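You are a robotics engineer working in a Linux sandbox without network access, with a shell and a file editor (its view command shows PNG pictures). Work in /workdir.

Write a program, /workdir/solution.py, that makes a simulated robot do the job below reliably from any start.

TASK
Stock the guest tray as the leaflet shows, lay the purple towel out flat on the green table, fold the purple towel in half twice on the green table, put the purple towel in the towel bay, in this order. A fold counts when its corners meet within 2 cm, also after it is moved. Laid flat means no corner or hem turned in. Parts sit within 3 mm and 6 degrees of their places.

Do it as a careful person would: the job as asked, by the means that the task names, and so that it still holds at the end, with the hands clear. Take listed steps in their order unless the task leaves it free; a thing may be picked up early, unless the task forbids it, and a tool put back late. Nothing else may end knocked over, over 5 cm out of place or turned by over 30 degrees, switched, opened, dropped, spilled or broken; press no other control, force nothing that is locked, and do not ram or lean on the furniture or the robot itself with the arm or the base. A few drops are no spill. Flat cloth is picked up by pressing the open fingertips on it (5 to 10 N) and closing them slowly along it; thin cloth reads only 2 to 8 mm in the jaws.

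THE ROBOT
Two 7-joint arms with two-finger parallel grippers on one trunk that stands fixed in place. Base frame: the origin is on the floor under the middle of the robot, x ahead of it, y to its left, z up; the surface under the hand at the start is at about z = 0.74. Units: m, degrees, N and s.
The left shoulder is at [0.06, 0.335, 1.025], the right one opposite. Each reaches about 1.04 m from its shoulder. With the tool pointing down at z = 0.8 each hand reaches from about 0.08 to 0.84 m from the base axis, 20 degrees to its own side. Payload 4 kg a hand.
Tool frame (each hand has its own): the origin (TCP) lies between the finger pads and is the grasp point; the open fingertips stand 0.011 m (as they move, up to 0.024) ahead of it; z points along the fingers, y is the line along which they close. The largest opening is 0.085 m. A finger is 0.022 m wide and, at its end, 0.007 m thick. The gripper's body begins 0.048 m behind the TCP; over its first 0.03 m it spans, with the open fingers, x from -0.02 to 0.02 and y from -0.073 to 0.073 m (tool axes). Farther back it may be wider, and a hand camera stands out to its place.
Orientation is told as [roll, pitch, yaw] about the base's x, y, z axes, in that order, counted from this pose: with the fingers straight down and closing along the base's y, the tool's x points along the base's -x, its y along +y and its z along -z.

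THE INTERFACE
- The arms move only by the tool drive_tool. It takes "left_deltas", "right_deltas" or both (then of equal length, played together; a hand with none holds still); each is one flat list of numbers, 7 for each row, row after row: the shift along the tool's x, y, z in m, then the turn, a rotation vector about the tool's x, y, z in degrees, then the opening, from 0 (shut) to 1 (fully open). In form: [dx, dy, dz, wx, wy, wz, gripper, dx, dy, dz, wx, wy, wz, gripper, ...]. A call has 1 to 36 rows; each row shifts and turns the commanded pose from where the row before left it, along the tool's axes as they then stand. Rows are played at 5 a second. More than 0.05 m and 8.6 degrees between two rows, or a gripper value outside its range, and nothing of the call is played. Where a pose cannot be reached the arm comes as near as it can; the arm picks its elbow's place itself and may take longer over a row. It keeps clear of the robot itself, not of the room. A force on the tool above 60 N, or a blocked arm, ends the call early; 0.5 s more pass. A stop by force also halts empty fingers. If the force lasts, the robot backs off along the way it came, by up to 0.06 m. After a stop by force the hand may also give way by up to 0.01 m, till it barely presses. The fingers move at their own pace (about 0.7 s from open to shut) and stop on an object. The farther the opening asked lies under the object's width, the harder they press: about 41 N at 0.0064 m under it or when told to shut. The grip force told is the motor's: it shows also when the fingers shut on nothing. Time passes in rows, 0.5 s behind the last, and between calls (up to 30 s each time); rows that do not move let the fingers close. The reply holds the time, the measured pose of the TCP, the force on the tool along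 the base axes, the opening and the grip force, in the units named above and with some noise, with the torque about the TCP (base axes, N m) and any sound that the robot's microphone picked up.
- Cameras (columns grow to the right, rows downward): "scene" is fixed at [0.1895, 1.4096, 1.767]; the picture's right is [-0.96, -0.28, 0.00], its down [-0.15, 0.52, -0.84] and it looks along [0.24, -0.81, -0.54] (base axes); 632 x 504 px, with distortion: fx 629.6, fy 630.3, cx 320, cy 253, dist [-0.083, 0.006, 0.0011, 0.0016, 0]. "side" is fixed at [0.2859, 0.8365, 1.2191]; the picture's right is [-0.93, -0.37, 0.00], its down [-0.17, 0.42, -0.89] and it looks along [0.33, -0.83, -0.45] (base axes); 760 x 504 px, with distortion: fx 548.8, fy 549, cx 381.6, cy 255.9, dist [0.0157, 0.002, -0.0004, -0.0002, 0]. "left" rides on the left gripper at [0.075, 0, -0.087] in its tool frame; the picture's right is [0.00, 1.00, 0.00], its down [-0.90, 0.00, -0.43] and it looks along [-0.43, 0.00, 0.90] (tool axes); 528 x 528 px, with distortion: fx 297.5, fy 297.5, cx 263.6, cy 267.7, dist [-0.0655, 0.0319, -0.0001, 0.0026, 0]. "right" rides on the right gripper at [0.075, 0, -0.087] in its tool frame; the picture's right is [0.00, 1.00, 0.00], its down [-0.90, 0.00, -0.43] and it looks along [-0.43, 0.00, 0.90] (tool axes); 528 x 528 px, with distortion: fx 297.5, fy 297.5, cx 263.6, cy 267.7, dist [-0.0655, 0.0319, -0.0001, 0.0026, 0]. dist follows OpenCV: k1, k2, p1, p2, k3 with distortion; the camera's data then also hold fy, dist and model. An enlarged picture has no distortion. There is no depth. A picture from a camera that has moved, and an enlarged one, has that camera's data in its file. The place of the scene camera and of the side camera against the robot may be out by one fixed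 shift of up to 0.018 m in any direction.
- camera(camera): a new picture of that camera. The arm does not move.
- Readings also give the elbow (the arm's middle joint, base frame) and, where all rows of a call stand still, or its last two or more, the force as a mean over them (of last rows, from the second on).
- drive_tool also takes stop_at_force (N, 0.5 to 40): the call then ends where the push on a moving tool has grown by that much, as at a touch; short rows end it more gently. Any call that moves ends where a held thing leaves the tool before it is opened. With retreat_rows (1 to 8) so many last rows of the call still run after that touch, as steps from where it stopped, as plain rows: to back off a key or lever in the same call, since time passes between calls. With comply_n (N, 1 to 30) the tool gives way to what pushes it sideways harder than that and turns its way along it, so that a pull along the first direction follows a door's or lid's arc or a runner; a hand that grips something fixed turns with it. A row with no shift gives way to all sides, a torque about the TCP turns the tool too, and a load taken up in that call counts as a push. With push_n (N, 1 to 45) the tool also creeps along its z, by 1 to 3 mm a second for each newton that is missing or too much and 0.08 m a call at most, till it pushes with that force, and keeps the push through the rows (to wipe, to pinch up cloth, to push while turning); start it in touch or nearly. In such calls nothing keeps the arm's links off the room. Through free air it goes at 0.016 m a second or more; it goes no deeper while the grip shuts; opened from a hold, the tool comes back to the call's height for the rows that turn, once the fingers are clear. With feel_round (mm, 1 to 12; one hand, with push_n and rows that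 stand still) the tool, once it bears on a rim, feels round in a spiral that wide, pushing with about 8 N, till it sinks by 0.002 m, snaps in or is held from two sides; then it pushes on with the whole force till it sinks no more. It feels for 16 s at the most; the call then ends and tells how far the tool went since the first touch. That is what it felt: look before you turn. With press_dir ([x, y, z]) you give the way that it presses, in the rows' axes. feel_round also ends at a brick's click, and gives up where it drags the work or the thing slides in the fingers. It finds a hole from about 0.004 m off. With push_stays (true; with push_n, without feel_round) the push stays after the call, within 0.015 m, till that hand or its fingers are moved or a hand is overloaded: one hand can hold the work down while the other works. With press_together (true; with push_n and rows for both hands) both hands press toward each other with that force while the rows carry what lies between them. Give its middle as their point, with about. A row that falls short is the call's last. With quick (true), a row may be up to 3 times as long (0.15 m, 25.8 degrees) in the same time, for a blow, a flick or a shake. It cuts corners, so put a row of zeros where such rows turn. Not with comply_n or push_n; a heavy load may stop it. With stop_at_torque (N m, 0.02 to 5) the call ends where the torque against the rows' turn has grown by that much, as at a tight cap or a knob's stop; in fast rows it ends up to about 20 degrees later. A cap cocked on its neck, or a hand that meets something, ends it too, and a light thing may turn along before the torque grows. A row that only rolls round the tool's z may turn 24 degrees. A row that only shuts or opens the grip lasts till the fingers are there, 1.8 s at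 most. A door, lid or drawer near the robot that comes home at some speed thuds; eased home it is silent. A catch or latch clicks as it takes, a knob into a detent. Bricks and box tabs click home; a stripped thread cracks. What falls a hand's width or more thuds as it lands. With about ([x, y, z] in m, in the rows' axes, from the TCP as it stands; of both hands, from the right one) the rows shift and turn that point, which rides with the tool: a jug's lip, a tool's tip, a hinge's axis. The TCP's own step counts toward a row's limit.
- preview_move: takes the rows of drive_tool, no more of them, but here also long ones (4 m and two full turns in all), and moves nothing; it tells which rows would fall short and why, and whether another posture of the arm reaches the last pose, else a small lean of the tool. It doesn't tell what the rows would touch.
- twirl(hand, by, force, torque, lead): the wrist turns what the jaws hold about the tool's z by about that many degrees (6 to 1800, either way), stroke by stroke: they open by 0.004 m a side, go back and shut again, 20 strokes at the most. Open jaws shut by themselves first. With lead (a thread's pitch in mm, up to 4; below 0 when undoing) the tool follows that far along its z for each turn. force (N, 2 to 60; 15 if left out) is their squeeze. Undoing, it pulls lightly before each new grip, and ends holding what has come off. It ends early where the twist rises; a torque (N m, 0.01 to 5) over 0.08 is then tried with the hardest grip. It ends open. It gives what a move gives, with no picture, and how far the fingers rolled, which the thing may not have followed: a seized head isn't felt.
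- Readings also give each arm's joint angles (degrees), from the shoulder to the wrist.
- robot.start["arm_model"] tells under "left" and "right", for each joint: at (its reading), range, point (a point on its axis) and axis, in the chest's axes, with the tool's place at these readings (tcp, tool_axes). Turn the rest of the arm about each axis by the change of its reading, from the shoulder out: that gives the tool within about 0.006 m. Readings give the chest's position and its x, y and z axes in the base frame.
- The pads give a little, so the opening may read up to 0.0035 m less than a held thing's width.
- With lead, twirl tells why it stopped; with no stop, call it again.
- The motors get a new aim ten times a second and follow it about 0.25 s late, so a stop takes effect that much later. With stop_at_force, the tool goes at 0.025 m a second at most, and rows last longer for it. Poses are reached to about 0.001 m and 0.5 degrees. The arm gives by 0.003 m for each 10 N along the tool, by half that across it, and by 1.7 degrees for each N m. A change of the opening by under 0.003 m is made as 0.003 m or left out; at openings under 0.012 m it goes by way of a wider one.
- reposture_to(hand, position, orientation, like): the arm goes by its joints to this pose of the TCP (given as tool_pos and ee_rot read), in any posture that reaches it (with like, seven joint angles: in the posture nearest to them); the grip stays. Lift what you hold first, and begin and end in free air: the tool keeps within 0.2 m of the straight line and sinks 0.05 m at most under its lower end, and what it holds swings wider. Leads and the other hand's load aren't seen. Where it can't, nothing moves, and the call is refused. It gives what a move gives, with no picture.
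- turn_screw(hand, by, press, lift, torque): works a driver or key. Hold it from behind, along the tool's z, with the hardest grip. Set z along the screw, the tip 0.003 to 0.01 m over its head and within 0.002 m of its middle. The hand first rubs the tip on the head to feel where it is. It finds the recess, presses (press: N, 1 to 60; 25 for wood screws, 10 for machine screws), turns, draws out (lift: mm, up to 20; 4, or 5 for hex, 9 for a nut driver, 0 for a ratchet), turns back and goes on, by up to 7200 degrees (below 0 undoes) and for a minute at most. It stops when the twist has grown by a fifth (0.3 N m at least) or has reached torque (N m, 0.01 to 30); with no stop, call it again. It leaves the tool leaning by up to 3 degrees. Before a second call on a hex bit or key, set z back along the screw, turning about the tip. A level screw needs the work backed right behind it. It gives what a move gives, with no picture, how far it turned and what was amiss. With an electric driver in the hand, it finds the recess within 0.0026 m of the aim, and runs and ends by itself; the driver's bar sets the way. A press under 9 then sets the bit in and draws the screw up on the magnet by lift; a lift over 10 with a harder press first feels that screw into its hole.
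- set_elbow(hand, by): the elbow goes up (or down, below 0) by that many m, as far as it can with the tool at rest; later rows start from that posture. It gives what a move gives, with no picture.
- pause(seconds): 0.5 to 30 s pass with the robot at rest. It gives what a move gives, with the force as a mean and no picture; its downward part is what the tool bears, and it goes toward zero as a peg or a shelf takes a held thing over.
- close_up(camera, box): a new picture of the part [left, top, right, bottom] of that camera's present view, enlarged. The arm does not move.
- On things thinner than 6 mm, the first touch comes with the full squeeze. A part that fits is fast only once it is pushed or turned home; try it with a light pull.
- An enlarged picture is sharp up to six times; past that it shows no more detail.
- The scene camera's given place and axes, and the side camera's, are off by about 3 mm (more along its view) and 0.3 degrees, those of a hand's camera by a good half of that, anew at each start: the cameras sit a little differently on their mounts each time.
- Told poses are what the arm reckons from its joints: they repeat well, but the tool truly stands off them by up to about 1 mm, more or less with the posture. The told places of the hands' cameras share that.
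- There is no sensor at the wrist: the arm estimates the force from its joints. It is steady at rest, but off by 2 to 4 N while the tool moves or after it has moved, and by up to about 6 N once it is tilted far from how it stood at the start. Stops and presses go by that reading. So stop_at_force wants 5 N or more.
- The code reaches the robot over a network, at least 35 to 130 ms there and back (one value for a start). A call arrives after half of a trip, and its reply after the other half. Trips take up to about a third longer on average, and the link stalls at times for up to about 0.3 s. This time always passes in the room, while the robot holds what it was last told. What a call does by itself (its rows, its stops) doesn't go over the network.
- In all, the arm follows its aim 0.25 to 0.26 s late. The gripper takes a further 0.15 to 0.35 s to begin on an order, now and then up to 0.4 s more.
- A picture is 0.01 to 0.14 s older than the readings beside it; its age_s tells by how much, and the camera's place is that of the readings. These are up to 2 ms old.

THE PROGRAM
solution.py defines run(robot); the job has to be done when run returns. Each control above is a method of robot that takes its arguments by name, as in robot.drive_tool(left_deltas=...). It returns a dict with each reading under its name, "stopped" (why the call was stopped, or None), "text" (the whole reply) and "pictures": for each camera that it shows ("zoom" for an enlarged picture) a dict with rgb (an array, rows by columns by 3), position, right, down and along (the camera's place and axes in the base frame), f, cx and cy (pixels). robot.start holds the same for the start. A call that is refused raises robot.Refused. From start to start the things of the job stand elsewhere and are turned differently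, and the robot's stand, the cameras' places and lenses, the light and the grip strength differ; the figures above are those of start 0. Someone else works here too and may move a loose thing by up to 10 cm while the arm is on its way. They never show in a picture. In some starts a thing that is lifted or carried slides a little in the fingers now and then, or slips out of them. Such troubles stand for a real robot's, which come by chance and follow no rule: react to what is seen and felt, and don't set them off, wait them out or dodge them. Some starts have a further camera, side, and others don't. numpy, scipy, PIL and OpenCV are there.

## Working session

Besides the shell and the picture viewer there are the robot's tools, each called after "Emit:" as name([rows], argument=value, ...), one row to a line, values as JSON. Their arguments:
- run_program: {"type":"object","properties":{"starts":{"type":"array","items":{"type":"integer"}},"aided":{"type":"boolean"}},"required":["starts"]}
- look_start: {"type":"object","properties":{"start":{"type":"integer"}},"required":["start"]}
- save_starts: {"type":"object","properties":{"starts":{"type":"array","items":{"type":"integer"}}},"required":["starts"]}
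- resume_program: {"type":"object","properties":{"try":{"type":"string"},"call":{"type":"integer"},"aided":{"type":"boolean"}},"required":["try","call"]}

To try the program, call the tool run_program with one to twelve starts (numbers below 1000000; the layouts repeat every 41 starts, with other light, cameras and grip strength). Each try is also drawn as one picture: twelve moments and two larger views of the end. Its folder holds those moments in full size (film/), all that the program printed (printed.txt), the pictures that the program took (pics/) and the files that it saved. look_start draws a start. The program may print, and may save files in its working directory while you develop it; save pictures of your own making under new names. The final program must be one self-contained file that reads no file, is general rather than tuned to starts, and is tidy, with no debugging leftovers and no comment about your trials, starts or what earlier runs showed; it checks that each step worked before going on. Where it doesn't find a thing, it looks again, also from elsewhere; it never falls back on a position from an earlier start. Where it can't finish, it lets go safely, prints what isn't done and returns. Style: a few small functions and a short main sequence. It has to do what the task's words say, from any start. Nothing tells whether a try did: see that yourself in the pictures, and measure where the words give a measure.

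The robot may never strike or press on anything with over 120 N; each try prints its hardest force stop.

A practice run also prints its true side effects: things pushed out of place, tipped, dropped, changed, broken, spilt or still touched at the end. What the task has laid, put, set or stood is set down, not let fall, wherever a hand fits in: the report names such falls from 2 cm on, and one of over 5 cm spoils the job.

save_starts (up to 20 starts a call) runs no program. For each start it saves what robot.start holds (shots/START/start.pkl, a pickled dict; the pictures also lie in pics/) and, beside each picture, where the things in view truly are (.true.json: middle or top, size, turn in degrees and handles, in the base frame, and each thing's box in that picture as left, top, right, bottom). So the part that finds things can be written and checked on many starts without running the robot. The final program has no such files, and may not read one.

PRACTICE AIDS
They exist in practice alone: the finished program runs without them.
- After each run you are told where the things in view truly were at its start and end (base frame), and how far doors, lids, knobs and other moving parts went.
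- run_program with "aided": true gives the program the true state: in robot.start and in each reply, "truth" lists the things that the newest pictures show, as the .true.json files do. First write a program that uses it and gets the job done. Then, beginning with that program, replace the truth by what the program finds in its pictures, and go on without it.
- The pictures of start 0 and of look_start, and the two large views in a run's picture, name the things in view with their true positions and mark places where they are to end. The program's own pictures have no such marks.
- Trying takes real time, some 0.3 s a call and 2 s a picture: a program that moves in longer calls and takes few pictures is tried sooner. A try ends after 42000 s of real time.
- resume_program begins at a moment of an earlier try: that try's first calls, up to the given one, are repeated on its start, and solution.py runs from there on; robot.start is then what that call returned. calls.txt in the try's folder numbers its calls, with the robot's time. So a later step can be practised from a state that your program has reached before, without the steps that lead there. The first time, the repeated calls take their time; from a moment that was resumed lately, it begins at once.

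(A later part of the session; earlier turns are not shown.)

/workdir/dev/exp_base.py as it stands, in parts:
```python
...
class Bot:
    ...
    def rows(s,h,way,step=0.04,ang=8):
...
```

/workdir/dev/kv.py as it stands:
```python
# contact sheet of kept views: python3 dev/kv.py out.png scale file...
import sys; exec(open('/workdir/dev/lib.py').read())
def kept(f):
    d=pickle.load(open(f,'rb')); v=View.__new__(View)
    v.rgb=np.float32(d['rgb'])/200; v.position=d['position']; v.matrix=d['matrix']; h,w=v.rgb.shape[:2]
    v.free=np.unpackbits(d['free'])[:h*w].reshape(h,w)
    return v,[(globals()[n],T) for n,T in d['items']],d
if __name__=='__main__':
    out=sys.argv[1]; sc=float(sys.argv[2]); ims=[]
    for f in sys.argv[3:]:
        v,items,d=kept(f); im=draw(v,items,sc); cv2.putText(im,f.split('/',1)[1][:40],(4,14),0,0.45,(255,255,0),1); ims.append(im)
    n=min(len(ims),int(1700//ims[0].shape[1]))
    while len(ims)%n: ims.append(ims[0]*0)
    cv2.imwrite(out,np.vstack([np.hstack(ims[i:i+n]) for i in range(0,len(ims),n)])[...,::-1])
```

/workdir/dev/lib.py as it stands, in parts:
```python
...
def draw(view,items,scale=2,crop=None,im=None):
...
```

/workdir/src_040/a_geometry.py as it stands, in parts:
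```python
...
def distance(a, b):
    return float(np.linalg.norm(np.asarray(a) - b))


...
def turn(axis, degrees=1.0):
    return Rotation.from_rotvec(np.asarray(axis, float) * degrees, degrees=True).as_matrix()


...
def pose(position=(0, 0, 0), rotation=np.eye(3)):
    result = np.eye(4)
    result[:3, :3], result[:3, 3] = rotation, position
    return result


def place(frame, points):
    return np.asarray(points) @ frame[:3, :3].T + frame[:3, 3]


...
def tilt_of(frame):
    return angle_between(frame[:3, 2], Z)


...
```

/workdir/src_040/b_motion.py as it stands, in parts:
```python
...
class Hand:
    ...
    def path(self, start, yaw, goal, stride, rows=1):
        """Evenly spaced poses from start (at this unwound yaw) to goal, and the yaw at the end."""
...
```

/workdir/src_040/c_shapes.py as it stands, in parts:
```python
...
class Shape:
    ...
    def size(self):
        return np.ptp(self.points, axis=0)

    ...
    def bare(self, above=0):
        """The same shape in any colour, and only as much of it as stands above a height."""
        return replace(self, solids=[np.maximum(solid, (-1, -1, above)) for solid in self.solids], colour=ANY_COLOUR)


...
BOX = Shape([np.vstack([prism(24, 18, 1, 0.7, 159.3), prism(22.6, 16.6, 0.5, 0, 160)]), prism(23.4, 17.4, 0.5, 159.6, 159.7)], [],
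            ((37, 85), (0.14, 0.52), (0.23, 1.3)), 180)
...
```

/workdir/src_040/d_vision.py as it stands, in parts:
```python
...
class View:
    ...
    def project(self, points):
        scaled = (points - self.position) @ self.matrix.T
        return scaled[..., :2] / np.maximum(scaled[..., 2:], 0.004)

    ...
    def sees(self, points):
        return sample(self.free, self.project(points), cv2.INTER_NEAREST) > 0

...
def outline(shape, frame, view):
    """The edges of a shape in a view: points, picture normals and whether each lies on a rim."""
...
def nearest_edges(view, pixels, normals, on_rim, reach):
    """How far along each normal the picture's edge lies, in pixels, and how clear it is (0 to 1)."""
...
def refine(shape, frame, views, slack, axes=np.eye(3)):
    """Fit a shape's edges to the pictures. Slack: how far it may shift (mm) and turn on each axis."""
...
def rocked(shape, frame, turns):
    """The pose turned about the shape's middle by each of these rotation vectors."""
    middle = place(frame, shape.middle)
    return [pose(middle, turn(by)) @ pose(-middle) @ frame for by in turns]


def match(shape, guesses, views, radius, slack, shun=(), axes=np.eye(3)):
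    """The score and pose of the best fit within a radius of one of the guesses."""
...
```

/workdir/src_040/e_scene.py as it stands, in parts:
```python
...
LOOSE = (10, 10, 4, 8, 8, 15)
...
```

```bash
cd /workdir && awk '/seat toothbrush/{c++} c==2' runs/040_start35/log.txt | grep -v "    exp" | head -48 | cut -c1-190; echo; grep -B6 -A1 "tray is no" runs/040_start30/log.txt | cut -c1-200; echo; grep -B4 "the other way round" runs/040_start{35,40}/log.txt | cut -c10-190
```

```text
[118 216 710] seat toothbrush box 1.11 grip [  0.    0.  149.4] yaw 180.0 tilt 180.0
[121 225 734] close toothbrush box [np.float64(0.88)] [502.6 145.9 742.7] yaw 104.5 tilt 0.3
[121 225 734]   level 0.88 [501.6 147.  740. ] yaw 105.4 tilt 0.0 TRUE err [ 1.5 -1.   0. ] yaw -75.0 tilt 0 z 0.82
[124 230 747] grip toothbrush box 0.018 0.0175 18.1 [ 0.3 -0.2 -0.7] r[-0.   0.1  0.2] [55.8, 55.5, 24.5, 48.5, -20.3, 79.2, -112.2]
[126 238 775] in hand toothbrush box 0.7 [-2.  -0.1 -0. ] r[-0.1 -0.1 -0. ] | slid 0.78 [ 6.3 -0.5  1.7] r[0.1 4.1 0. ]
[126 238 775] tray 0.84 [ 745.5 -462.5  740.2] yaw 106.7 tilt 0.0 moved [12, -13]
[128 239 780] in hand toothbrush box 0.63 [ 0.1  0.  -0. ] r[-0.1 -0.  -0. ] | slid 0.74 [-4.3 -0.3 -0.5] r[ 0.1 -1.9 -0. ]
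[128 239 780] SLID
[128 239 780] tray 0.85 [ 745.4 -462.4  740.2] yaw 106.7 tilt 0.0 moved [0, 0]
[128 239 780]    corners 3 6
[130 243 794] lowered toothbrush box 19.6 [ -0.5  -1.5 -20.1] r[9.1 8.4 0.4] [-1.8, 1.1, 4.1] [15.3, 28.4, 31.5, 101.6, -14.3, 41.4, -52.5]
[132 245 805] in hand toothbrush box 0.69 [ 0.  -0.5 -0. ] r[ 0.2  0.  -0. ] | slid 0.73 [-2.7 -0.7  0.6] r[ 0.2 -0.7  0.1]
[132 245 806] tray 0.85 [ 745.  -462.1  740.3] yaw 107.0 tilt 0.0 moved [-4, 2]
[132 245 806]    corners 3 6
[134 250 823] lowered toothbrush box 19.9 [ -0.2   0.1 -20.3] r[-6.6  6.6 -0.2] [-0.9, 1.9, 0.4] [13.9, 43.1, 31.9, 73.8, -10.9, 70.2, -58.3]
[136 252 831] in hand toothbrush box 0.73 [1.7 1.  0. ] r[-0.3  0.6  0. ] | slid 0.75 [ 2.3  1.3 -0.1] r[-0.5  0.7 -0. ]
[136 252 831] tray 0.84 [ 745.1 -462.1  740.2] yaw 106.9 tilt 0.0 moved [1, -1]
[136 252 831]    corners 3 6
[138 255 845] lowered toothbrush box 25.3 [ -3.3  -4.8 -24.7] r[ 12.  -12.1   0.3] [2.0, -1.2, 0.2] [-13.5, 35.5, 19.8, 86.2, -31.3, 62.9, -28.3]
[140 258 857] in hand toothbrush box 0.75 [-1. -1. -0.] r[ 0.3 -0.3 -0. ] | slid 0.76 [-1.  -1.4 -0.4] r[ 0.5 -0.5  0. ]
[140 258 857] tray 0.84 [ 745.2 -462.2  740.3] yaw 106.8 tilt 0.0 moved [1, -2]
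[140 258 857]    corners 3 6
[142 262 872] lowered toothbrush box 18.1 [ -0.8  -1.1 -18.6] r[9.  8.3 0.3] [2.5, 1.6, 1.0] [14.1, 28.3, 30.0, 101.5, -13.5, 41.6, -52.9]
[144 265 886] in hand toothbrush box 0.7 [ 0.1 -0.6  0. ] r[ 0.3 -0.   0. ] | slid 0.73 [ 2.2 -0.6 -0. ] r[0.4 0.8 0. ]
[144 265 886] tray 0.83 [ 743.3 -461.7  740.3] yaw 107.5 tilt 0.0 moved [-18, 3]
[144 265 886]    corners 3 6
[146 269 902] lowered toothbrush box 20.2 [ -0.8  -0.7 -20.6] r[-5.5  5.  -0.1] [0.8, -2.1, -1.1] [11.5, 42.1, 29.7, 74.4, -11.1, 69.9, -56.7]
[148 271 909] in hand toothbrush box 0.74 [0.6 1.2 0. ] r[-0.4  0.3 -0. ] | slid 0.74 [ 1.   1.5 -0.6] r[-0.5  0.2 -0. ]
[148 271 909] tray 0.85 [ 743.4 -461.4  740.2] yaw 107.4 tilt 0.0 moved [1, 2]
[148 271 909]    corners 3 6
[150 275 924] lowered toothbrush box 24.6 [ -1.2  -3.4 -24.5] r[ 10.7 -10.6   0.3] [-0.6, -0.8, -0.9] [-11.9, 35.3, 19.7, 85.8, -28.5, 62.5, -30.9]
[152 278 932] in hand toothbrush box 0.73 [-0.5 -0.9  0. ] r[ 0.2 -0.1 -0. ] | slid 0.72 [-0.5 -1.  -0.1] r[ 0.3 -0.2  0. ]
[152 278 932] tray 0.84 [ 743.7 -461.3  740.2] yaw 107.5 tilt 0.0 moved [3, 0]
[152 278 932]    corners 3 6
[154 282 944] lowered toothbrush box 18.5 [ -0.5  -0.2 -19. ] r[8.8 8.6 0.3] [1.0, -0.9, -2.4] [13.4, 28.2, 29.0, 101.3, -12.4, 41.6, -53.1]
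[156 284 954] in hand toothbrush box 0.71 [-1.2 -0.3 -0. ] r[ 0.1 -0.4 -0. ] | slid 0.72 [-1.3 -0.4 -0.8] r[ 0.2 -0.8 -0. ]
[156 284 954] tray 0.84 [ 742.5 -460.6  740.2] yaw 107.9 tilt 0.0 moved [-12, 6]
[156 284 954]    corners 3 6
[158 291 981] lowered toothbrush box -0.1 [-1.3 -0.2  0.1] r[ 0.1  0.1 -0.2] [1.2, 0.5, 1.3] [4.3, 38.9, 25.3, 82.5, -15.5, 61.4, -48.8]
[163 294 997] check seated/free 0.83 0.83
[163 294 997] check toothbrush box 0.83 [-3, -5, 3] 0.5 TRUE err [ 0.9 -1.1  0.3] yaw -72.0 tilt 0 z 0.825
[164 294 999] update soap dish 1.11 [436.1 246.9 749.3] yaw 37.5 tilt 13.4
[164 294 999] relay soap dish left 1.38 [500. 148. 740.] yaw 45.0 tilt 0.0 grip [-0.  -3.5 24. ] yaw -90.0 tilt 165.0
[167 305 1024] close soap dish [np.float64(0.84), np.float64(0.93)] [433.4 250.2 768.1] yaw -143.6 tilt 173.6
[167 305 1024]   level 0.9 [432.9 249.8 765. ] yaw -142.6 tilt 180.0 TRUE err [-1.1  0.8 -0. ] yaw 37.0 tilt 0 z 0.756
[167 305 1024] Trouble: Trouble('the soap dish lies the other way round')
[181 322 1069] update tray 0.84 [ 739.3 -462.3  739.4] yaw 107.8 tilt 0.1
[181 322 1069] update board 0.85 [556.4 302.7 737.5] yaw 92.8 tilt 0.2

[125 264 826] in hand toothbrush box 0.8 [-0.1 -0.   0.5] r[-0.1  0.   0.1] | slid 0.85 [-5.2 -0.2  2. ] r[ 0.1 -1.3 -0.1]
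[125 264 826]    exp TRUE err [-1.3 -1.3  0. ] yaw 125.0 tilt 0 z 0.864 fit [-0.9 -1.2 -0.3] y slid [1.3 0.5 2.3] yaw 
[125 264 827] tray 0.46 [ 641.2 -505.   739.9] yaw -54.8 tilt 0.0 moved [-2, -10]
[127 265 832] in hand toothbrush box 0.77 [-1.1  0.   0.9] r[ 0.1 -0.1 -0.1] | slid 0.85 [-6.1 -0.1  2.7] r[ 0.2 -2.  -0.1]
[127 265 832]    exp TRUE err [-0.7 -1.6  0.4] yaw 125.0 tilt 0 z 0.853 fit [ 0.3 -0.7  0.5] y slid [2.1 0.6 2.8] yaw 
[127 265 832] tray 0.31 [ 643.4 -501.9  740. ] yaw -55.2 tilt 0.0 moved [23, 33]
[127 265 832] Trouble: Trouble('the tray is no longer where it was')
[130 275 866] in hand toothbrush box 0.84 [ 1.  -0.  -0.7] r[-0.1  0.1  0. ] | slid 0.87 [-4.2 -0.3  0.8] r[ 0.1 -1.2 -0.1]

start35/log.txt-[164 294 999] update soap dish 1.11 [436.1 246.9 749.3] yaw 37.5 tilt 13.4
start35/log.txt-[164 294 999] relay soap dish left 1.38 [500. 148. 740.] yaw 45.0 tilt 0.0 grip [-0.  -3.5 24. ] yaw -90.0 tilt 165.0
start35/log.txt-[167 305 1024] close soap dish [np.float64(0.84), np.float64(0.93)] [433.4 250.2 768.1] yaw -143.6 tilt 173.6
start35/log.txt-[167 305 1024]   level 0.9 [432.9 249.8 765. ] yaw -142.6 tilt 180.0 TRUE err [-1.1  0.8 -0. ] yaw 37.0 tilt 0 z 0.756
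start35/log.txt:[167 305 1024] Trouble: Trouble('the soap dish lies the other way round')

start35/log.txt-[207 381 1257] set down -1.1 [1.8, 1.0, 3.2]
start35/log.txt-[208 382 1260] seat soap dish 3.17 grip [ 0.   0.  23.1] yaw 90.0 tilt 180.0
start35/log.txt-[211 390 1278] close soap dish [np.float64(0.6), np.float64(0.9)] [ 420.9 -113.2  759.1] yaw 148.9 tilt 171.8
start35/log.txt-[211 390 1278]   level 0.8 [ 421.7 -111.4  758. ] yaw 150.0 tilt 180.0 TRUE err [-0.3 -0.4  0. ] yaw 150.0 tilt 180 z 0.749
start35/log.txt:[211 390 1278] Trouble: Trouble('the soap dish lies the other way round')

start40/log.txt-[132 238 752] update soap dish 0.99 [415.5 210.  747.5] yaw 158.2 tilt 21.8
start40/log.txt-[132 238 753] relay soap dish left 3.05 [480.   0. 740.] yaw 105.0 tilt 0.0 grip [-4.9  0.  29.3] yaw 180.0 tilt 165.0
start40/log.txt-[135 249 775] close soap dish [np.float64(0.84), np.float64(0.93)] [410.6 214.4 765.8] yaw -24.1 tilt 170.5
start40/log.txt-[135 249 775]   level 0.83 [410.6 214.6 758. ] yaw -23.1 tilt 180.0 TRUE err [-2.4  0.6 -6. ] yaw -24.0 tilt 9 z 0.755
start40/log.txt:[135 249 775] Trouble: Trouble('the soap dish lies the other way round')

start40/log.txt-[163 299 908] elbow left 0.08 [88.5, 82.8, 61.0, 58.7, -7.6, 84.7, -110.1]
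start40/log.txt-[164 302 913]    -> [75.0, 72.7, 20.8, 57.8, 27.9, 88.5, -132.1]
start40/log.txt-[165 302 914] close soap dish [np.float64(0.69), np.float64(0.78)] [478.   26.4 764.4] yaw 150.3 tilt 84.8
start40/log.txt-[165 302 914]   level 0.75 [477.3  25.1 765. ] yaw 149.8 tilt 90.0 TRUE err [-0.1 -0.1 -0. ] yaw -30.0 tilt 90 z 0.765
start40/log.txt:[165 302 914] Trouble: Trouble('the soap dish lies the other way round')
```

```bash
cd /workdir && awk '/seat toothbrush/{c++} c==2' runs/040_start35/log.txt | grep "    exp" | head -9 | cut -c1-190; python3 - <<'E'
import sys; sys.path.insert(0,'dev')
from lib import *
from kv import kept
ims=[]
for f,h in [('040_start35/v126_toothbrushbox_seat',75),('040_start35/v140_toothbrushbox_seat',75),('040_start35/v167_soapdish_close',75),('040_start40/v135_soapdish_close',75),('040_start35/v211_soapdish_close',75)]:
    v,items,d=kept(f'runs/{f}.pkl'); s,F=items[0]; c=place(F,s.middle*(0.9 if s is BOX else 1))
    ims.append(np.vstack([draw(v,[],2.2,(c,h)),draw(v,items[:1],2.2,(c,h))]))
cv2.imwrite('view/a.png',np.hstack(ims)[...,::-1])
E
```

```text
[126 238 775]    exp TRUE err [-0.3 -0.7 -0.3] yaw -73.0 tilt 1 z 0.866 fit [-0.7  1.2 -0.3] y slid [ 0.1 -1.1 -2.2] y
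[128 239 780]    exp TRUE err [-1.1  0.3 -0.2] yaw -73.0 tilt 0 z 0.854 fit [-1.   0.3 -0.2] y slid [-1.4  2.   0.2] y
[132 245 805]    exp TRUE err [-1.3  2.6  0.1] yaw -73.0 tilt 2 z 0.851 fit [-1.1  2.7  0.1] y slid [-1.4  4.3 -0.6] y
[136 252 831]    exp TRUE err [-0.4  3.3 -0.1] yaw -73.0 tilt 3 z 0.854 fit [-0.7  2.3 -0.1] y slid [-0.6  1.9  0.1] y
[140 258 857]    exp TRUE err [-1.6  1.2  0. ] yaw -73.0 tilt 1 z 0.854 fit [-1.3  1.9  0. ] y slid [-1.1  1.7  0.4] y
[144 265 886]    exp TRUE err [-1.4  1.9 -0.1] yaw -73.0 tilt 1 z 0.854 fit [-1.3  1.7 -0.1] y slid [-0.9  0.8 -0. ] y
[148 271 909]    exp TRUE err [ 0.1  1.5 -0.5] yaw -73.0 tilt 2 z 0.854 fit [-0.5  1.2 -0.5] y slid [-0.5  0.7  0.2] y
[152 278 932]    exp TRUE err [-1.3  0.4  0. ] yaw -73.0 tilt 1 z 0.854 fit [-0.8  0.9  0. ] y slid [-0.7  0.8  0.1] y
[156 284 954]    exp TRUE err [-0.8  1.  -0.2] yaw -73.0 tilt 0 z 0.853 fit [-0.9  1.7 -0.2] y slid [-0.7  1.3  0.5] y
```

View /workdir/view/a.png

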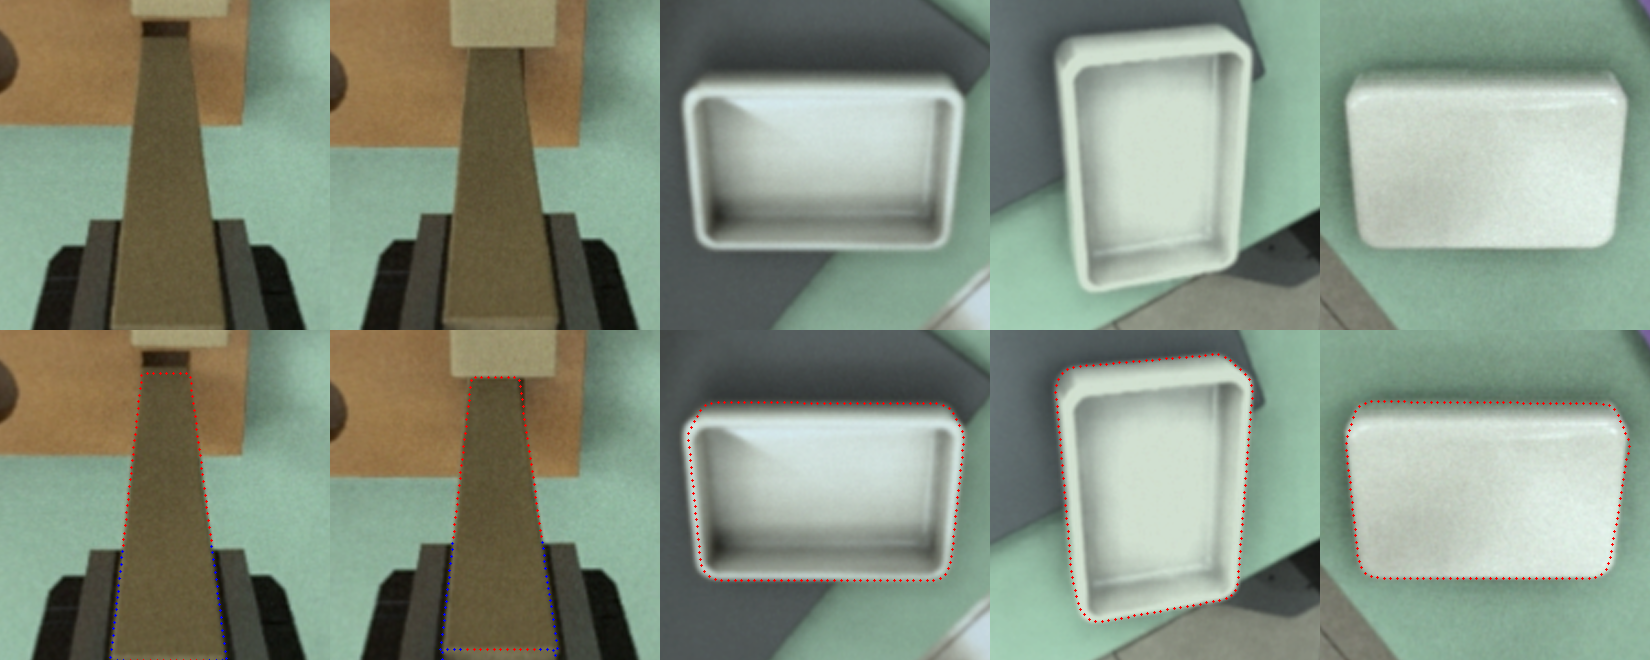

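```bash
cd /workdir && grep -B2 "SLID" runs/040_start*/log.txt runs/037_start*/log.txt | grep -v -E "SLID|^--" | cut -c6-215; cat > dev/t40.py <<'E'
import sys; sys.path.insert(0,'dev')
from lib import *
from kv import kept
for f in sorted(glob.glob('runs/0[34][07]_start*/v*_close.pkl')+glob.glob('runs/036_start*/v*_close.pkl')):
    if 'soapdish' not in f and 'cup' not in f: continue
    v,items,d=kept(f); s,F=items[0]; shape=s.bare()
    ts=[t for t in d['truth'] or [] if 'size' in t and 'centre' in t and abs(t['size'][0]-s.size[0])<0.0016 and abs(t['size'][2]-s.size[2])<0.002]
    if not ts: continue
    out=[]
    for g in rocked(shape,F,np.outer((0,180),F[:3,1])):
        sc,G=match(shape,[g],[v],0.012,LOOSE); p,n,r=outline(shape,G,v); r=r&v.sees(p)
        rim=nearest_edges(v,v.project(p[r]),n[r],r[r],2)[1].mean() if r.any() else -1
        out.append((abs(tilt_of(G)-ts[0]['tilt'])>90,'%.2f rim %.2f tilt %3.0f'%(sc,rim,tilt_of(G))))
    out.sort(); print(f[5:-10].ljust(30),'true',ts[0]['tilt'],'|',out[0][1],'| wrong:',out[1][1])
E
python3 dev/t40.py > /tmp/t40.txt; awk '{print $5-$(NF-4), $0}' /tmp/t40.txt | sort -n | head -12;  echo; grep -v -E "true [0-9] |true [12][0-9] " /tmp/t40.txt; echo; sort -k7 -n /tmp/t40.txt | head -8; wc -l /tmp/t40.txt
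```

```text
040_start28/log.txt-[127 249 813] in hand toothbrush box 0.69 [ 1.4  0.1 -0. ] r[-0.   0.1 -0. ] | slid 0.78 [-1.5  0.2  3.3] r[0.1 0.4 0. ]
040_start28/log.txt-[127 249 813]    exp TRUE err [-0.5  0.8  1.5] yaw -90.0 tilt 0 z 0.852 fit [-0.5  2.1  1.5] y slid [-0.2 -1.3 -1.8] y
040_start30/log.txt-[177 361 1119] in hand soap dish 0.48 [ 3.1 -1.3 -0.9] r[-0.  0. -0.] | slid 0.75 [1.9 0.1 6.7] r[-0.   3.2  0.1]
040_start30/log.txt-[177 361 1119]    exp TRUE err [-2.  -1.1  6.2] yaw 30.0 tilt 4 z 0.765 fit [-4.2 -3.8  6.3] y slid [-1.7 -0.8 -0.7] y
040_start31/log.txt-[124 255 772] in hand toothbrush box 0.67 [ 2.9 -0.6  0. ] r[ 0.2 -0.2  0. ] | slid 0.79 [ 1.3 -0.8  5.9] r[ 0.1  0.7 -0. ]
040_start31/log.txt-[124 255 772]    exp TRUE err [ 0.8 -0.8  5.5] yaw -172.0 tilt 0 z 0.858 fit [3.9 0.  5.5] yaw  slid [ 1.  -0.1 -0.4] y
040_start31/log.txt-[178 352 1057] in hand soap 0.8 [-1.6 -0.6  0. ] r[-0.1  0.   0.1] | slid 0.95 [-0.4 -0.4 -1.9] r[-0.2  7.2  0.3]
040_start31/log.txt-[178 352 1057]    exp TRUE err [ 0.6  0.3 -5. ] yaw -180.0 tilt 9 z 0.78 fit [-1.   0.9 -5. ] y slid [-1.3  0.7 -3.2] y
040_start35/log.txt-[34 69 242] in hand cup 0.74 [-1.7 -0.1 -0. ] r[-0.1 -0.5 -0. ] | slid 0.83 [ 0.7 -0.2 -1.6] r[0.  0.4 0. ]
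040_start35/log.txt-[34 69 242]    exp TRUE err [-0.3 -1.5 -0.2] yaw -65.0 tilt 0 z 0.824 fit [-1.4 -2.4 -0.2] y slid [-0.2 -1.   1.4] y
040_start35/log.txt-[128 239 780] in hand toothbrush box 0.63 [ 0.1  0.  -0. ] r[-0.1 -0.  -0. ] | slid 0.74 [-4.3 -0.3 -0.5] r[ 0.1 -1.9 -0. ]
040_start35/log.txt-[128 239 780]    exp TRUE err [-1.1  0.3 -0.2] yaw -73.0 tilt 0 z 0.854 fit [-1.   0.3 -0.2] y slid [-1.4  2.   0.2] y
037_start27/log.txt-[20 47 152] in hand cup 0.42 [-3.7  0.7  1. ] r[-0.  0.  0.] | slid 0.58 [-6.9  0.9  0.6] r[ 0.1 -4.9 -0. ]
037_start27/log.txt-[20 47 152]    exp TRUE err [-4.4  4.3 -5. ] yaw 30.0 tilt 1 z 0.804 fit [-7.5  6.5 -5. ] y slid [-7.6  6.1 -4. ] y
037_start27/log.txt-[111 207 576] in hand toothbrush box 0.66 [-0.4 -0.3  0. ] r[ 0.1 -0.1  0. ] | slid 0.79 [-4.  -1.   3.4] r[ 0.2 -0.1  0. ]
037_start27/log.txt-[111 207 576]    exp TRUE err [-3.8  0.7  2.2] yaw -104.0 tilt 0 z 0.851 fit [-3.5  0.5  2.2] y slid [-0.2 -1.1 -1.2] y
037_start27/log.txt-[301 540 1488] in hand body wash 0.72 [1.3 0.2 0. ] r[-0.1 -0.3  0. ] | slid 0.85 [0.2 0.2 3.3] r[-0.   0.4  0. ]
037_start27/log.txt-[301 540 1488]    exp TRUE err [-0.6 -0.5  2. ] yaw -104.0 tilt 0 z 0.827 fit [-1.3  0.9  2. ] y slid [-0.4 -0.4 -1.3] y
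037_start30/log.txt-[410 617 1933] in hand toothbrush box 0.63 [-1.5  0.1 -0.1] r[-0.  0.  0.] | slid 0.88 [1.3 0.1 7.4] r[-0.   0.6 -0. ]
037_start30/log.txt-[410 617 1933]    exp TRUE err [ 1.3 -1.1  7. ] yaw -55.0 tilt 1 z 0.858 fit [ 2.4 -0.2  7.4] y slid [ 2.5 -0.2 -0.6] y
037_start34/log.txt-[109 206 565] in hand toothbrush box 0.8 [ 0.7  0.4 -0.1] r[-0.1  0.   0. ] | slid 0.9 [ 4.3  0.3 -0.1] r[-0.   2.3  0. ]
037_start34/log.txt-[109 206 565]    exp TRUE err [ 2.2 -0.6 -0.9] yaw -21.0 tilt 1 z 0.854 fit [ 1.7 -0.1 -1.1] y slid [ 1.4 -0.1 -2.1] y
037_start34/log.txt-[145 250 713] in hand toothbrush box 0.83 [ 3.1 -0.  -0.8] r[ 0.   0.1 -0. ] | slid 0.96 [ 8.5  0.  -1.9] r[-0.   3.2 -0. ]
037_start34/log.txt-[145 250 713]    exp TRUE err [ 4.1 -0.8  0.2] yaw -15.0 tilt 3 z 0.841 fit [ 1.1  0.  -0. ] y slid [ 0.1  0.3 -0.9] y
037_start35/log.txt-[149 249 743] in hand toothbrush box 0.65 [-0.2 -0.1 -0. ] r[ 0.  -0.1  0. ] | slid 0.75 [-5.2 -0.2  0.3] r[ 0.1 -1.8 -0. ]
037_start35/log.txt-[149 249 743]    exp TRUE err [-0.5  0.9 -0.2] yaw -73.0 tilt 0 z 0.854 fit [-0.4  1.1 -0.2] y slid [-1.2  3.4 -0.5] y
037_start35/log.txt-[200 302 948] in hand toothbrush box 0.65 [-0.5  0.2 -0.1] r[-0.   0.1  0. ] | slid 0.81 [ 7.2 -0.1 -0.2] r[0.1 3.1 0.1]
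037_start35/log.txt-[200 302 948]    exp TRUE err [ 0.   2.6 -0.2] yaw -75.0 tilt 2 z 0.841 fit [-0.3  3.2 -0.2] y slid [ 0.8 -0.2  0.1] y
037_start35/log.txt-[228 349 1073] in hand toothbrush box 0.64 [-0.3  0.1 -0. ] r[-0.1 -0.1  0. ] | slid 0.74 [-4.6  0.1  0.2] r[-0.  -1.7 -0. ]
037_start35/log.txt-[228 349 1073]    exp TRUE err [-0.6  0.2  0.5] yaw -73.0 tilt 0 z 0.854 fit [-0.7  0.3  0.5] y slid [-1.3  2.3  0.3] y
037_start35/log.txt-[279 401 1257] in hand toothbrush box 0.71 [-0.5 -0.3 -0. ] r[0.1 0.1 0. ] | slid 0.82 [ 4.9 -0.5  0.7] r[ 0.2  2.5 -0. ]
037_start35/log.txt-[279 401 1257]    exp TRUE err [-0.9  1.3 -1.2] yaw -75.0 tilt 2 z 0.842 fit [-0.9  2.  -1.2] y slid [-0.2  0.  -1.8] y
037_start35/log.txt-[304 440 1366] in hand toothbrush box 0.65 [-0.1  0.2 -0. ] r[-0.1 -0.1  0. ] | slid 0.75 [-5.8  0.1  0.5] r[-0.1 -2.1 -0. ]
037_start35/log.txt-[304 440 1366]    exp TRUE err [-0.2 -0.3  0.3] yaw -74.0 tilt 0 z 0.853 fit [-0.2 -0.4  0.3] y slid [-1.   2.4 -0.2] y
037_start35/log.txt-[355 495 1577] in hand toothbrush box 0.68 [ 0.4 -0.2 -0. ] r[0.  0.2 0. ] | slid 0.81 [ 4.9 -0.3  0.9] r[ 0.1  2.3 -0. ]
037_start35/log.txt-[355 495 1577]    exp TRUE err [ 0.4  2.1 -0.4] yaw -75.0 tilt 1 z 0.84 fit [ 0.6  1.9 -0.4] y slid [ 1.   0.5 -1.2] y
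037_start39/log.txt-[171 327 902] in hand soap dish 0.62 [ 2.9  2.3 -0. ] r[ 0.1  0.2 -0.1] | slid 0.88 [-0.1 -0.   6.4] r[-0.   1.2  0. ]
037_start39/log.txt-[171 327 902]    exp TRUE err [ 1.  -0.4  7. ] yaw 89.0 tilt 1 z 0.784 fit [ 3.8 -2.7  7. ] y slid [ 0.7 -0.4  0.6] y
-0.16 036_start27/v046_cup           true 91 | 0.63 rim 0.10 tilt  88 | wrong: 0.79 rim -1.00 tilt  92
-0.12 036_start27/v032_cup           true 91 | 0.68 rim 0.19 tilt  88 | wrong: 0.80 rim -1.00 tilt  92
-0.11 040_start40/v153_soapdish      true 9 | 0.72 rim 0.16 tilt  12 | wrong: 0.83 rim -1.00 tilt 171
-0.09 040_start35/v167_soapdish      true 0 | 0.84 rim 0.42 tilt   0 | wrong: 0.93 rim -1.00 tilt 175
-0.09 040_start40/v135_soapdish      true 9 | 0.84 rim 0.44 tilt   9 | wrong: 0.93 rim -1.00 tilt 170
-0.08 040_start40/v165_soapdish      true 90 | 0.70 rim 0.22 tilt  91 | wrong: 0.78 rim -1.00 tilt  85
-0.07 036_start27/v059_cup           true 90 | 0.67 rim -1.00 tilt  94 | wrong: 0.74 rim 0.62 tilt  90
-0.06 036_start7/v014_cup            true 0 | 0.21 rim 0.09 tilt   9 | wrong: 0.27 rim -1.00 tilt 162
-0.06 040_start35/v200_soapdish      true 90 | 0.78 rim 0.20 tilt  89 | wrong: 0.84 rim -1.00 tilt  91
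-0.04 040_start35/v187_soapdish      true 0 | 0.80 rim 0.38 tilt   1 | wrong: 0.84 rim -1.00 tilt 173
-0.03 040_start28/v138_soapdish      true 9 | 0.90 rim 0.60 tilt   9 | wrong: 0.93 rim -1.00 tilt 169
-0.03 040_start30/v172_soapdish      true 0 | 0.88 rim 0.59 tilt   0 | wrong: 0.91 rim -1.00 tilt 178

036_start27/v032_cup           true 91 | 0.68 rim 0.19 tilt  88 | wrong: 0.80 rim -1.00 tilt  92
036_start27/v046_cup           true 91 | 0.63 rim 0.10 tilt  88 | wrong: 0.79 rim -1.00 tilt  92
036_start27/v059_cup           true 90 | 0.67 rim -1.00 tilt  94 | wrong: 0.74 rim 0.62 tilt  90
040_start35/v200_soapdish      true 90 | 0.78 rim 0.20 tilt  89 | wrong: 0.84 rim -1.00 tilt  91
040_start35/v211_soapdish      true 180 | 0.89 rim -1.00 tilt 165 | wrong: 0.60 rim 0.05 tilt   8
040_start35/v229_soapdish      true 180 | 0.87 rim -1.00 tilt 179 | wrong: 0.82 rim 0.00 tilt   1
040_start35/v231_soapdish      true 180 | 0.91 rim -1.00 tilt 162 | wrong: 0.64 rim 0.00 tilt   0
040_start35/v242_soapdish      true 90 | 0.86 rim 0.36 tilt  90 | wrong: 0.89 rim -1.00 tilt  90
040_start40/v165_soapdish      true 90 | 0.70 rim 0.22 tilt  91 | wrong: 0.78 rim -1.00 tilt  85
040_start40/v184_soapdish      true 90 | 0.85 rim 0.42 tilt  90 | wrong: 0.86 rim -1.00 tilt  90

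036_start27/v059_cup           true 90 | 0.67 rim -1.00 tilt  94 | wrong: 0.74 rim 0.62 tilt  90
040_start35/v211_soapdish      true 180 | 0.89 rim -1.00 tilt 165 | wrong: 0.60 rim 0.05 tilt   8
040_start35/v229_soapdish      true 180 | 0.87 rim -1.00 tilt 179 | wrong: 0.82 rim 0.00 tilt   1
040_start35/v231_soapdish      true 180 | 0.91 rim -1.00 tilt 162 | wrong: 0.64 rim 0.00 tilt   0
036_start7/v014_cup            true 0 | 0.21 rim 0.09 tilt   9 | wrong: 0.27 rim -1.00 tilt 162
036_start24/v014_cup           true 0 | 0.20 rim 0.10 tilt  17 | wrong: 0.20 rim -1.00 tilt 164
036_start27/v046_cup           true 91 | 0.63 rim 0.10 tilt  88 | wrong: 0.79 rim -1.00 tilt  92
040_start40/v153_soapdish      true 9 | 0.72 rim 0.16 tilt  12 | wrong: 0.83 rim -1.00 tilt 171
94 /tmp/t40.txt
```

```bash
cd /workdir && cat > dev/t41.py <<'E'
import sys; sys.path.insert(0,'dev')
from lib import *
from kv import kept
ims=[]; rows=[]
for l in open('/tmp/t40.txt'):
    w=l.split(); f='runs/'+w[0]+'_close.pkl'
    v,items,d=kept(f); s,F=items[0]; shape=s.bare(); out=[]
    for g in rocked(shape,F,np.outer((0,180),F[:3,1])):
        sc,G=match(shape,[g],[v],0.012,LOOSE); p,n,r=outline(shape,G,v); r=r&v.sees(p)
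        e=[nearest_edges(v,v.project(p[r]),n[r],r[r]&k,2)[1].mean() if r.any() else -1 for k in(True,False)]
        out.append((r.any(),sc,*e,G))
    o=max(out,key=lambda o:o[:2]); c=min(out,key=lambda o:o[:2])
    rows.append((o[3],'%s true %s | open %.2f dark %.2f any %.2f | closed %.2f'%(w[0].ljust(30),w[2],*o[1:4],c[1])))
    if int(w[2])>30 or o[2]<0.25 and o[1]>0.5:
        im=draw(v,[(s,o[4])],1.6,(place(F,s.middle),75)); cv2.putText(im,'%.2f %.2f %.2f|%.2f'%(*o[1:4],c[1]),(2,14),0,0.5,(255,255,0),1); ims.append(im)
for r in sorted(rows)[:24]: print(r[1])
while len(ims)%6: ims.append(ims[0]*0)
cv2.imwrite('view/a.png',np.vstack([np.hstack(ims[i:i+6]) for i in range(0,len(ims),6)])[...,::-1])
E
python3 dev/t41.py
```

```text
040_start35/v231_soapdish      true 180 | open 0.64 dark 0.00 any 0.01 | closed 0.91
040_start35/v211_soapdish      true 180 | open 0.60 dark 0.05 any 0.08 | closed 0.89
036_start7/v014_cup            true 0 | open 0.21 dark 0.09 any 0.13 | closed 0.27
036_start27/v046_cup           true 91 | open 0.63 dark 0.10 any 0.16 | closed 0.79
036_start24/v014_cup           true 0 | open 0.20 dark 0.10 any 0.17 | closed 0.20
036_start27/v032_cup           true 91 | open 0.68 dark 0.19 any 0.23 | closed 0.80
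040_start40/v165_soapdish      true 90 | open 0.70 dark 0.22 any 0.29 | closed 0.78
040_start35/v200_soapdish      true 90 | open 0.78 dark 0.20 any 0.36 | closed 0.84
040_start40/v135_soapdish      true 9 | open 0.84 dark 0.44 any 0.44 | closed 0.93
040_start35/v167_soapdish      true 0 | open 0.84 dark 0.42 any 0.44 | closed 0.93
040_start35/v229_soapdish      true 180 | open 0.82 dark 0.00 any 0.45 | closed 0.87
040_start35/v187_soapdish      true 0 | open 0.80 dark 0.38 any 0.45 | closed 0.84
040_start40/v153_soapdish      true 9 | open 0.72 dark 0.16 any 0.46 | closed 0.83
040_start31/v137_soapdish      true 0 | open 0.86 dark 0.50 any 0.50 | closed 0.86
036_start2/v177_soapdish       true 0 | open 0.89 dark 0.51 any 0.51 | closed 0.91
037_start27/v164_soapdish      true 0 | open 0.90 dark 0.53 any 0.54 | closed 0.92
037_start36/v200_soapdish      true 0 | open 0.91 dark 0.52 any 0.54 | closed 0.92
040_start35/v185_soapdish      true 0 | open 0.91 dark 0.54 any 0.54 | closed 0.94
037_start26/v140_soapdish      true 0 | open 0.86 dark 0.46 any 0.55 | closed 0.88
036_start3/v132_soapdish       true 7 | open 0.91 dark 0.55 any 0.55 | closed 0.93
036_start15/v164_soapdish      true 0 | open 0.91 dark 0.57 any 0.57 | closed 0.92
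036_start7/v200_soapdish       true 9 | open 0.90 dark 0.52 any 0.57 | closed 0.92
036_start24/v178_soapdish      true 7 | open 0.92 dark 0.56 any 0.57 | closed 0.93
040_start34/v137_soapdish      true 7 | open 0.87 dark 0.57 any 0.57 | closed 0.89
```

View /workdir/view/a.png

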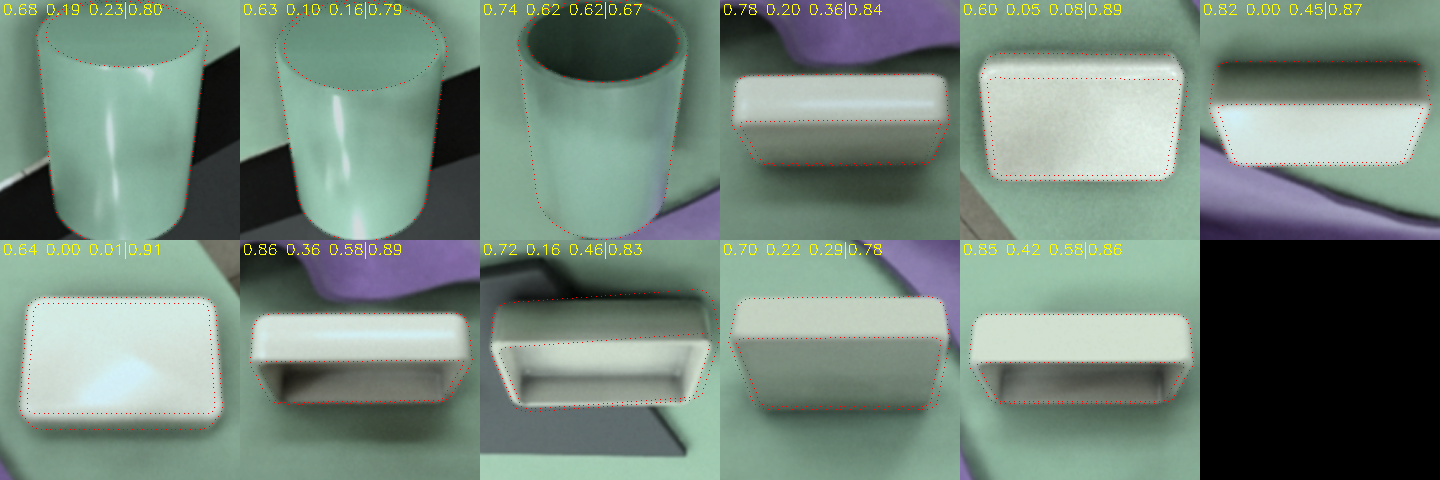

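```bash
cd /workdir && cat > dev/t42.py <<'E'
import sys; sys.path.insert(0,'dev')
from lib import *
from kv import kept
import collections,re
R=collections.defaultdict(list)
for f in sorted(glob.glob('runs/040_start*/v*_relay.pkl')+glob.glob('runs/03[67]_start*/v*_relay.pkl')+glob.glob('runs/040_start*/v*_seat.pkl')+glob.glob('runs/037_start*/v*_seat.pkl')):
    v,items,d=kept(f); s,F=items[0]; shape=s.bare()
    hn=min(d['tools'],key=lambda h:distance(d['tools'][h][:3,3],F[:3,3])); axes=d['tools'][hn][:3,:3]
    if 'seat' in f:
        n=int(f.split('/v')[1][:3]); L=open(f.split('/v')[0]+'/log.txt').read().split('\n'); i=[k for k,l in enumerate(L) if l.startswith('[%d '%n) and 'in hand' in l][0]
        if not any('] grip' in l for l in L[i-4:i]): continue
        m=re.findall(r'\[([-\d. ]+)\] r\[([-\d. ]+)\]',L[i])[int('SLID' in L[i+2])]; a,b=[np.array(x.split(),float) for x in m]
        F=pose(F[:3,3]-axes@a/1000,turn(axes@b).T@F[:3,:3])
    ts=[t for t in d['truth'] or [] if 'size' in t and 'centre' in t and abs(t['size'][0]-s.size[0])<0.0016 and abs(t['size'][2]-s.size[2])<0.002]
    if not ts: continue
    t=min(ts,key=lambda t:distance(t['centre'],place(F,s.middle))); err=lambda G:(place(G,s.middle)-t['centre'])@axes*1000
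    if abs(err(F)[2])>1.6 or abs(err(F)[0])>6: continue
    sl=(2,0.6,0.05,0.4,0.4,0.3)
    A=match(shape,[F],[v],0.002,sl,axes=axes)[1]; B=refine(shape,F,[v],sl,axes); C=refine(shape,F,[v],(0.7,0.5,0.05,0.3,0.3,0.3),axes); D=refine(shape,F,[v],(0.3,0.3,0.05,0.15,0.15,0.15),axes)
    R[f.split('_')[-2]].append([err(G)[:2] for G in(F,A,B,C,D)])
for k,e in R.items():
    e=np.array(e); print(k.ljust(14),len(e),'rms x',np.sqrt((e[...,0]**2).mean(0)).round(2),'max',abs(e[...,0]).max(0).round(1),'mean',e[...,0].mean(0).round(1),'rms y',np.sqrt((e[...,1]**2).mean(0)).round(2))
E
python3 dev/t42.py
```

```text
cup            46 rms x [0.74 0.81 0.68 0.67 0.66] max [2.6 2.8 2.7 2.7 2.5] mean [-0.  -0.1 -0.1 -0.1 -0.1] rms y [0.5  0.57 0.56 0.56 0.55]
lid            48 rms x [0.84 0.86 0.81 0.79 0.81] max [2.6 2.1 2.1 2.1 2.3] mean [-0.2 -0.4 -0.3 -0.3 -0.2] rms y [0.38 0.41 0.39 0.39 0.39]
toothbrushbox  110 rms x [1.08 0.89 0.99 1.   1.03] max [4.  3.2 3.7 3.6 3.7] mean [ 0.  -0.2 -0.2 -0.2 -0.1] rms y [0.62 0.63 0.62 0.61 0.61]
soapdish       33 rms x [0.74 0.76 0.76 0.76 0.76] max [1.7 1.6 1.6 1.6 1.6] mean [0.4 0.4 0.4 0.4 0.5] rms y [0.48 0.53 0.5  0.49 0.48]
soap           35 rms x [0.61 0.6  0.6  0.59 0.6 ] max [1.5 1.6 1.3 1.2 1.3] mean [ 0.  -0.2 -0.2 -0.1 -0.1] rms y [0.45 0.45 0.46 0.46 0.45]
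shampoo        40 rms x [0.73 0.61 0.61 0.64 0.66] max [1.8 1.6 1.6 1.7 1.9] mean [0.2 0.1 0.1 0.1 0.1] rms y [0.54 0.54 0.54 0.55 0.56]
bodywash       34 rms x [0.53 0.52 0.55 0.57 0.55] max [1.3 1.1 1.3 1.3 1.3] mean [-0.1 -0.1 -0.1 -0.1 -0.1] rms y [0.5  0.5  0.5  0.51 0.5 ]
```

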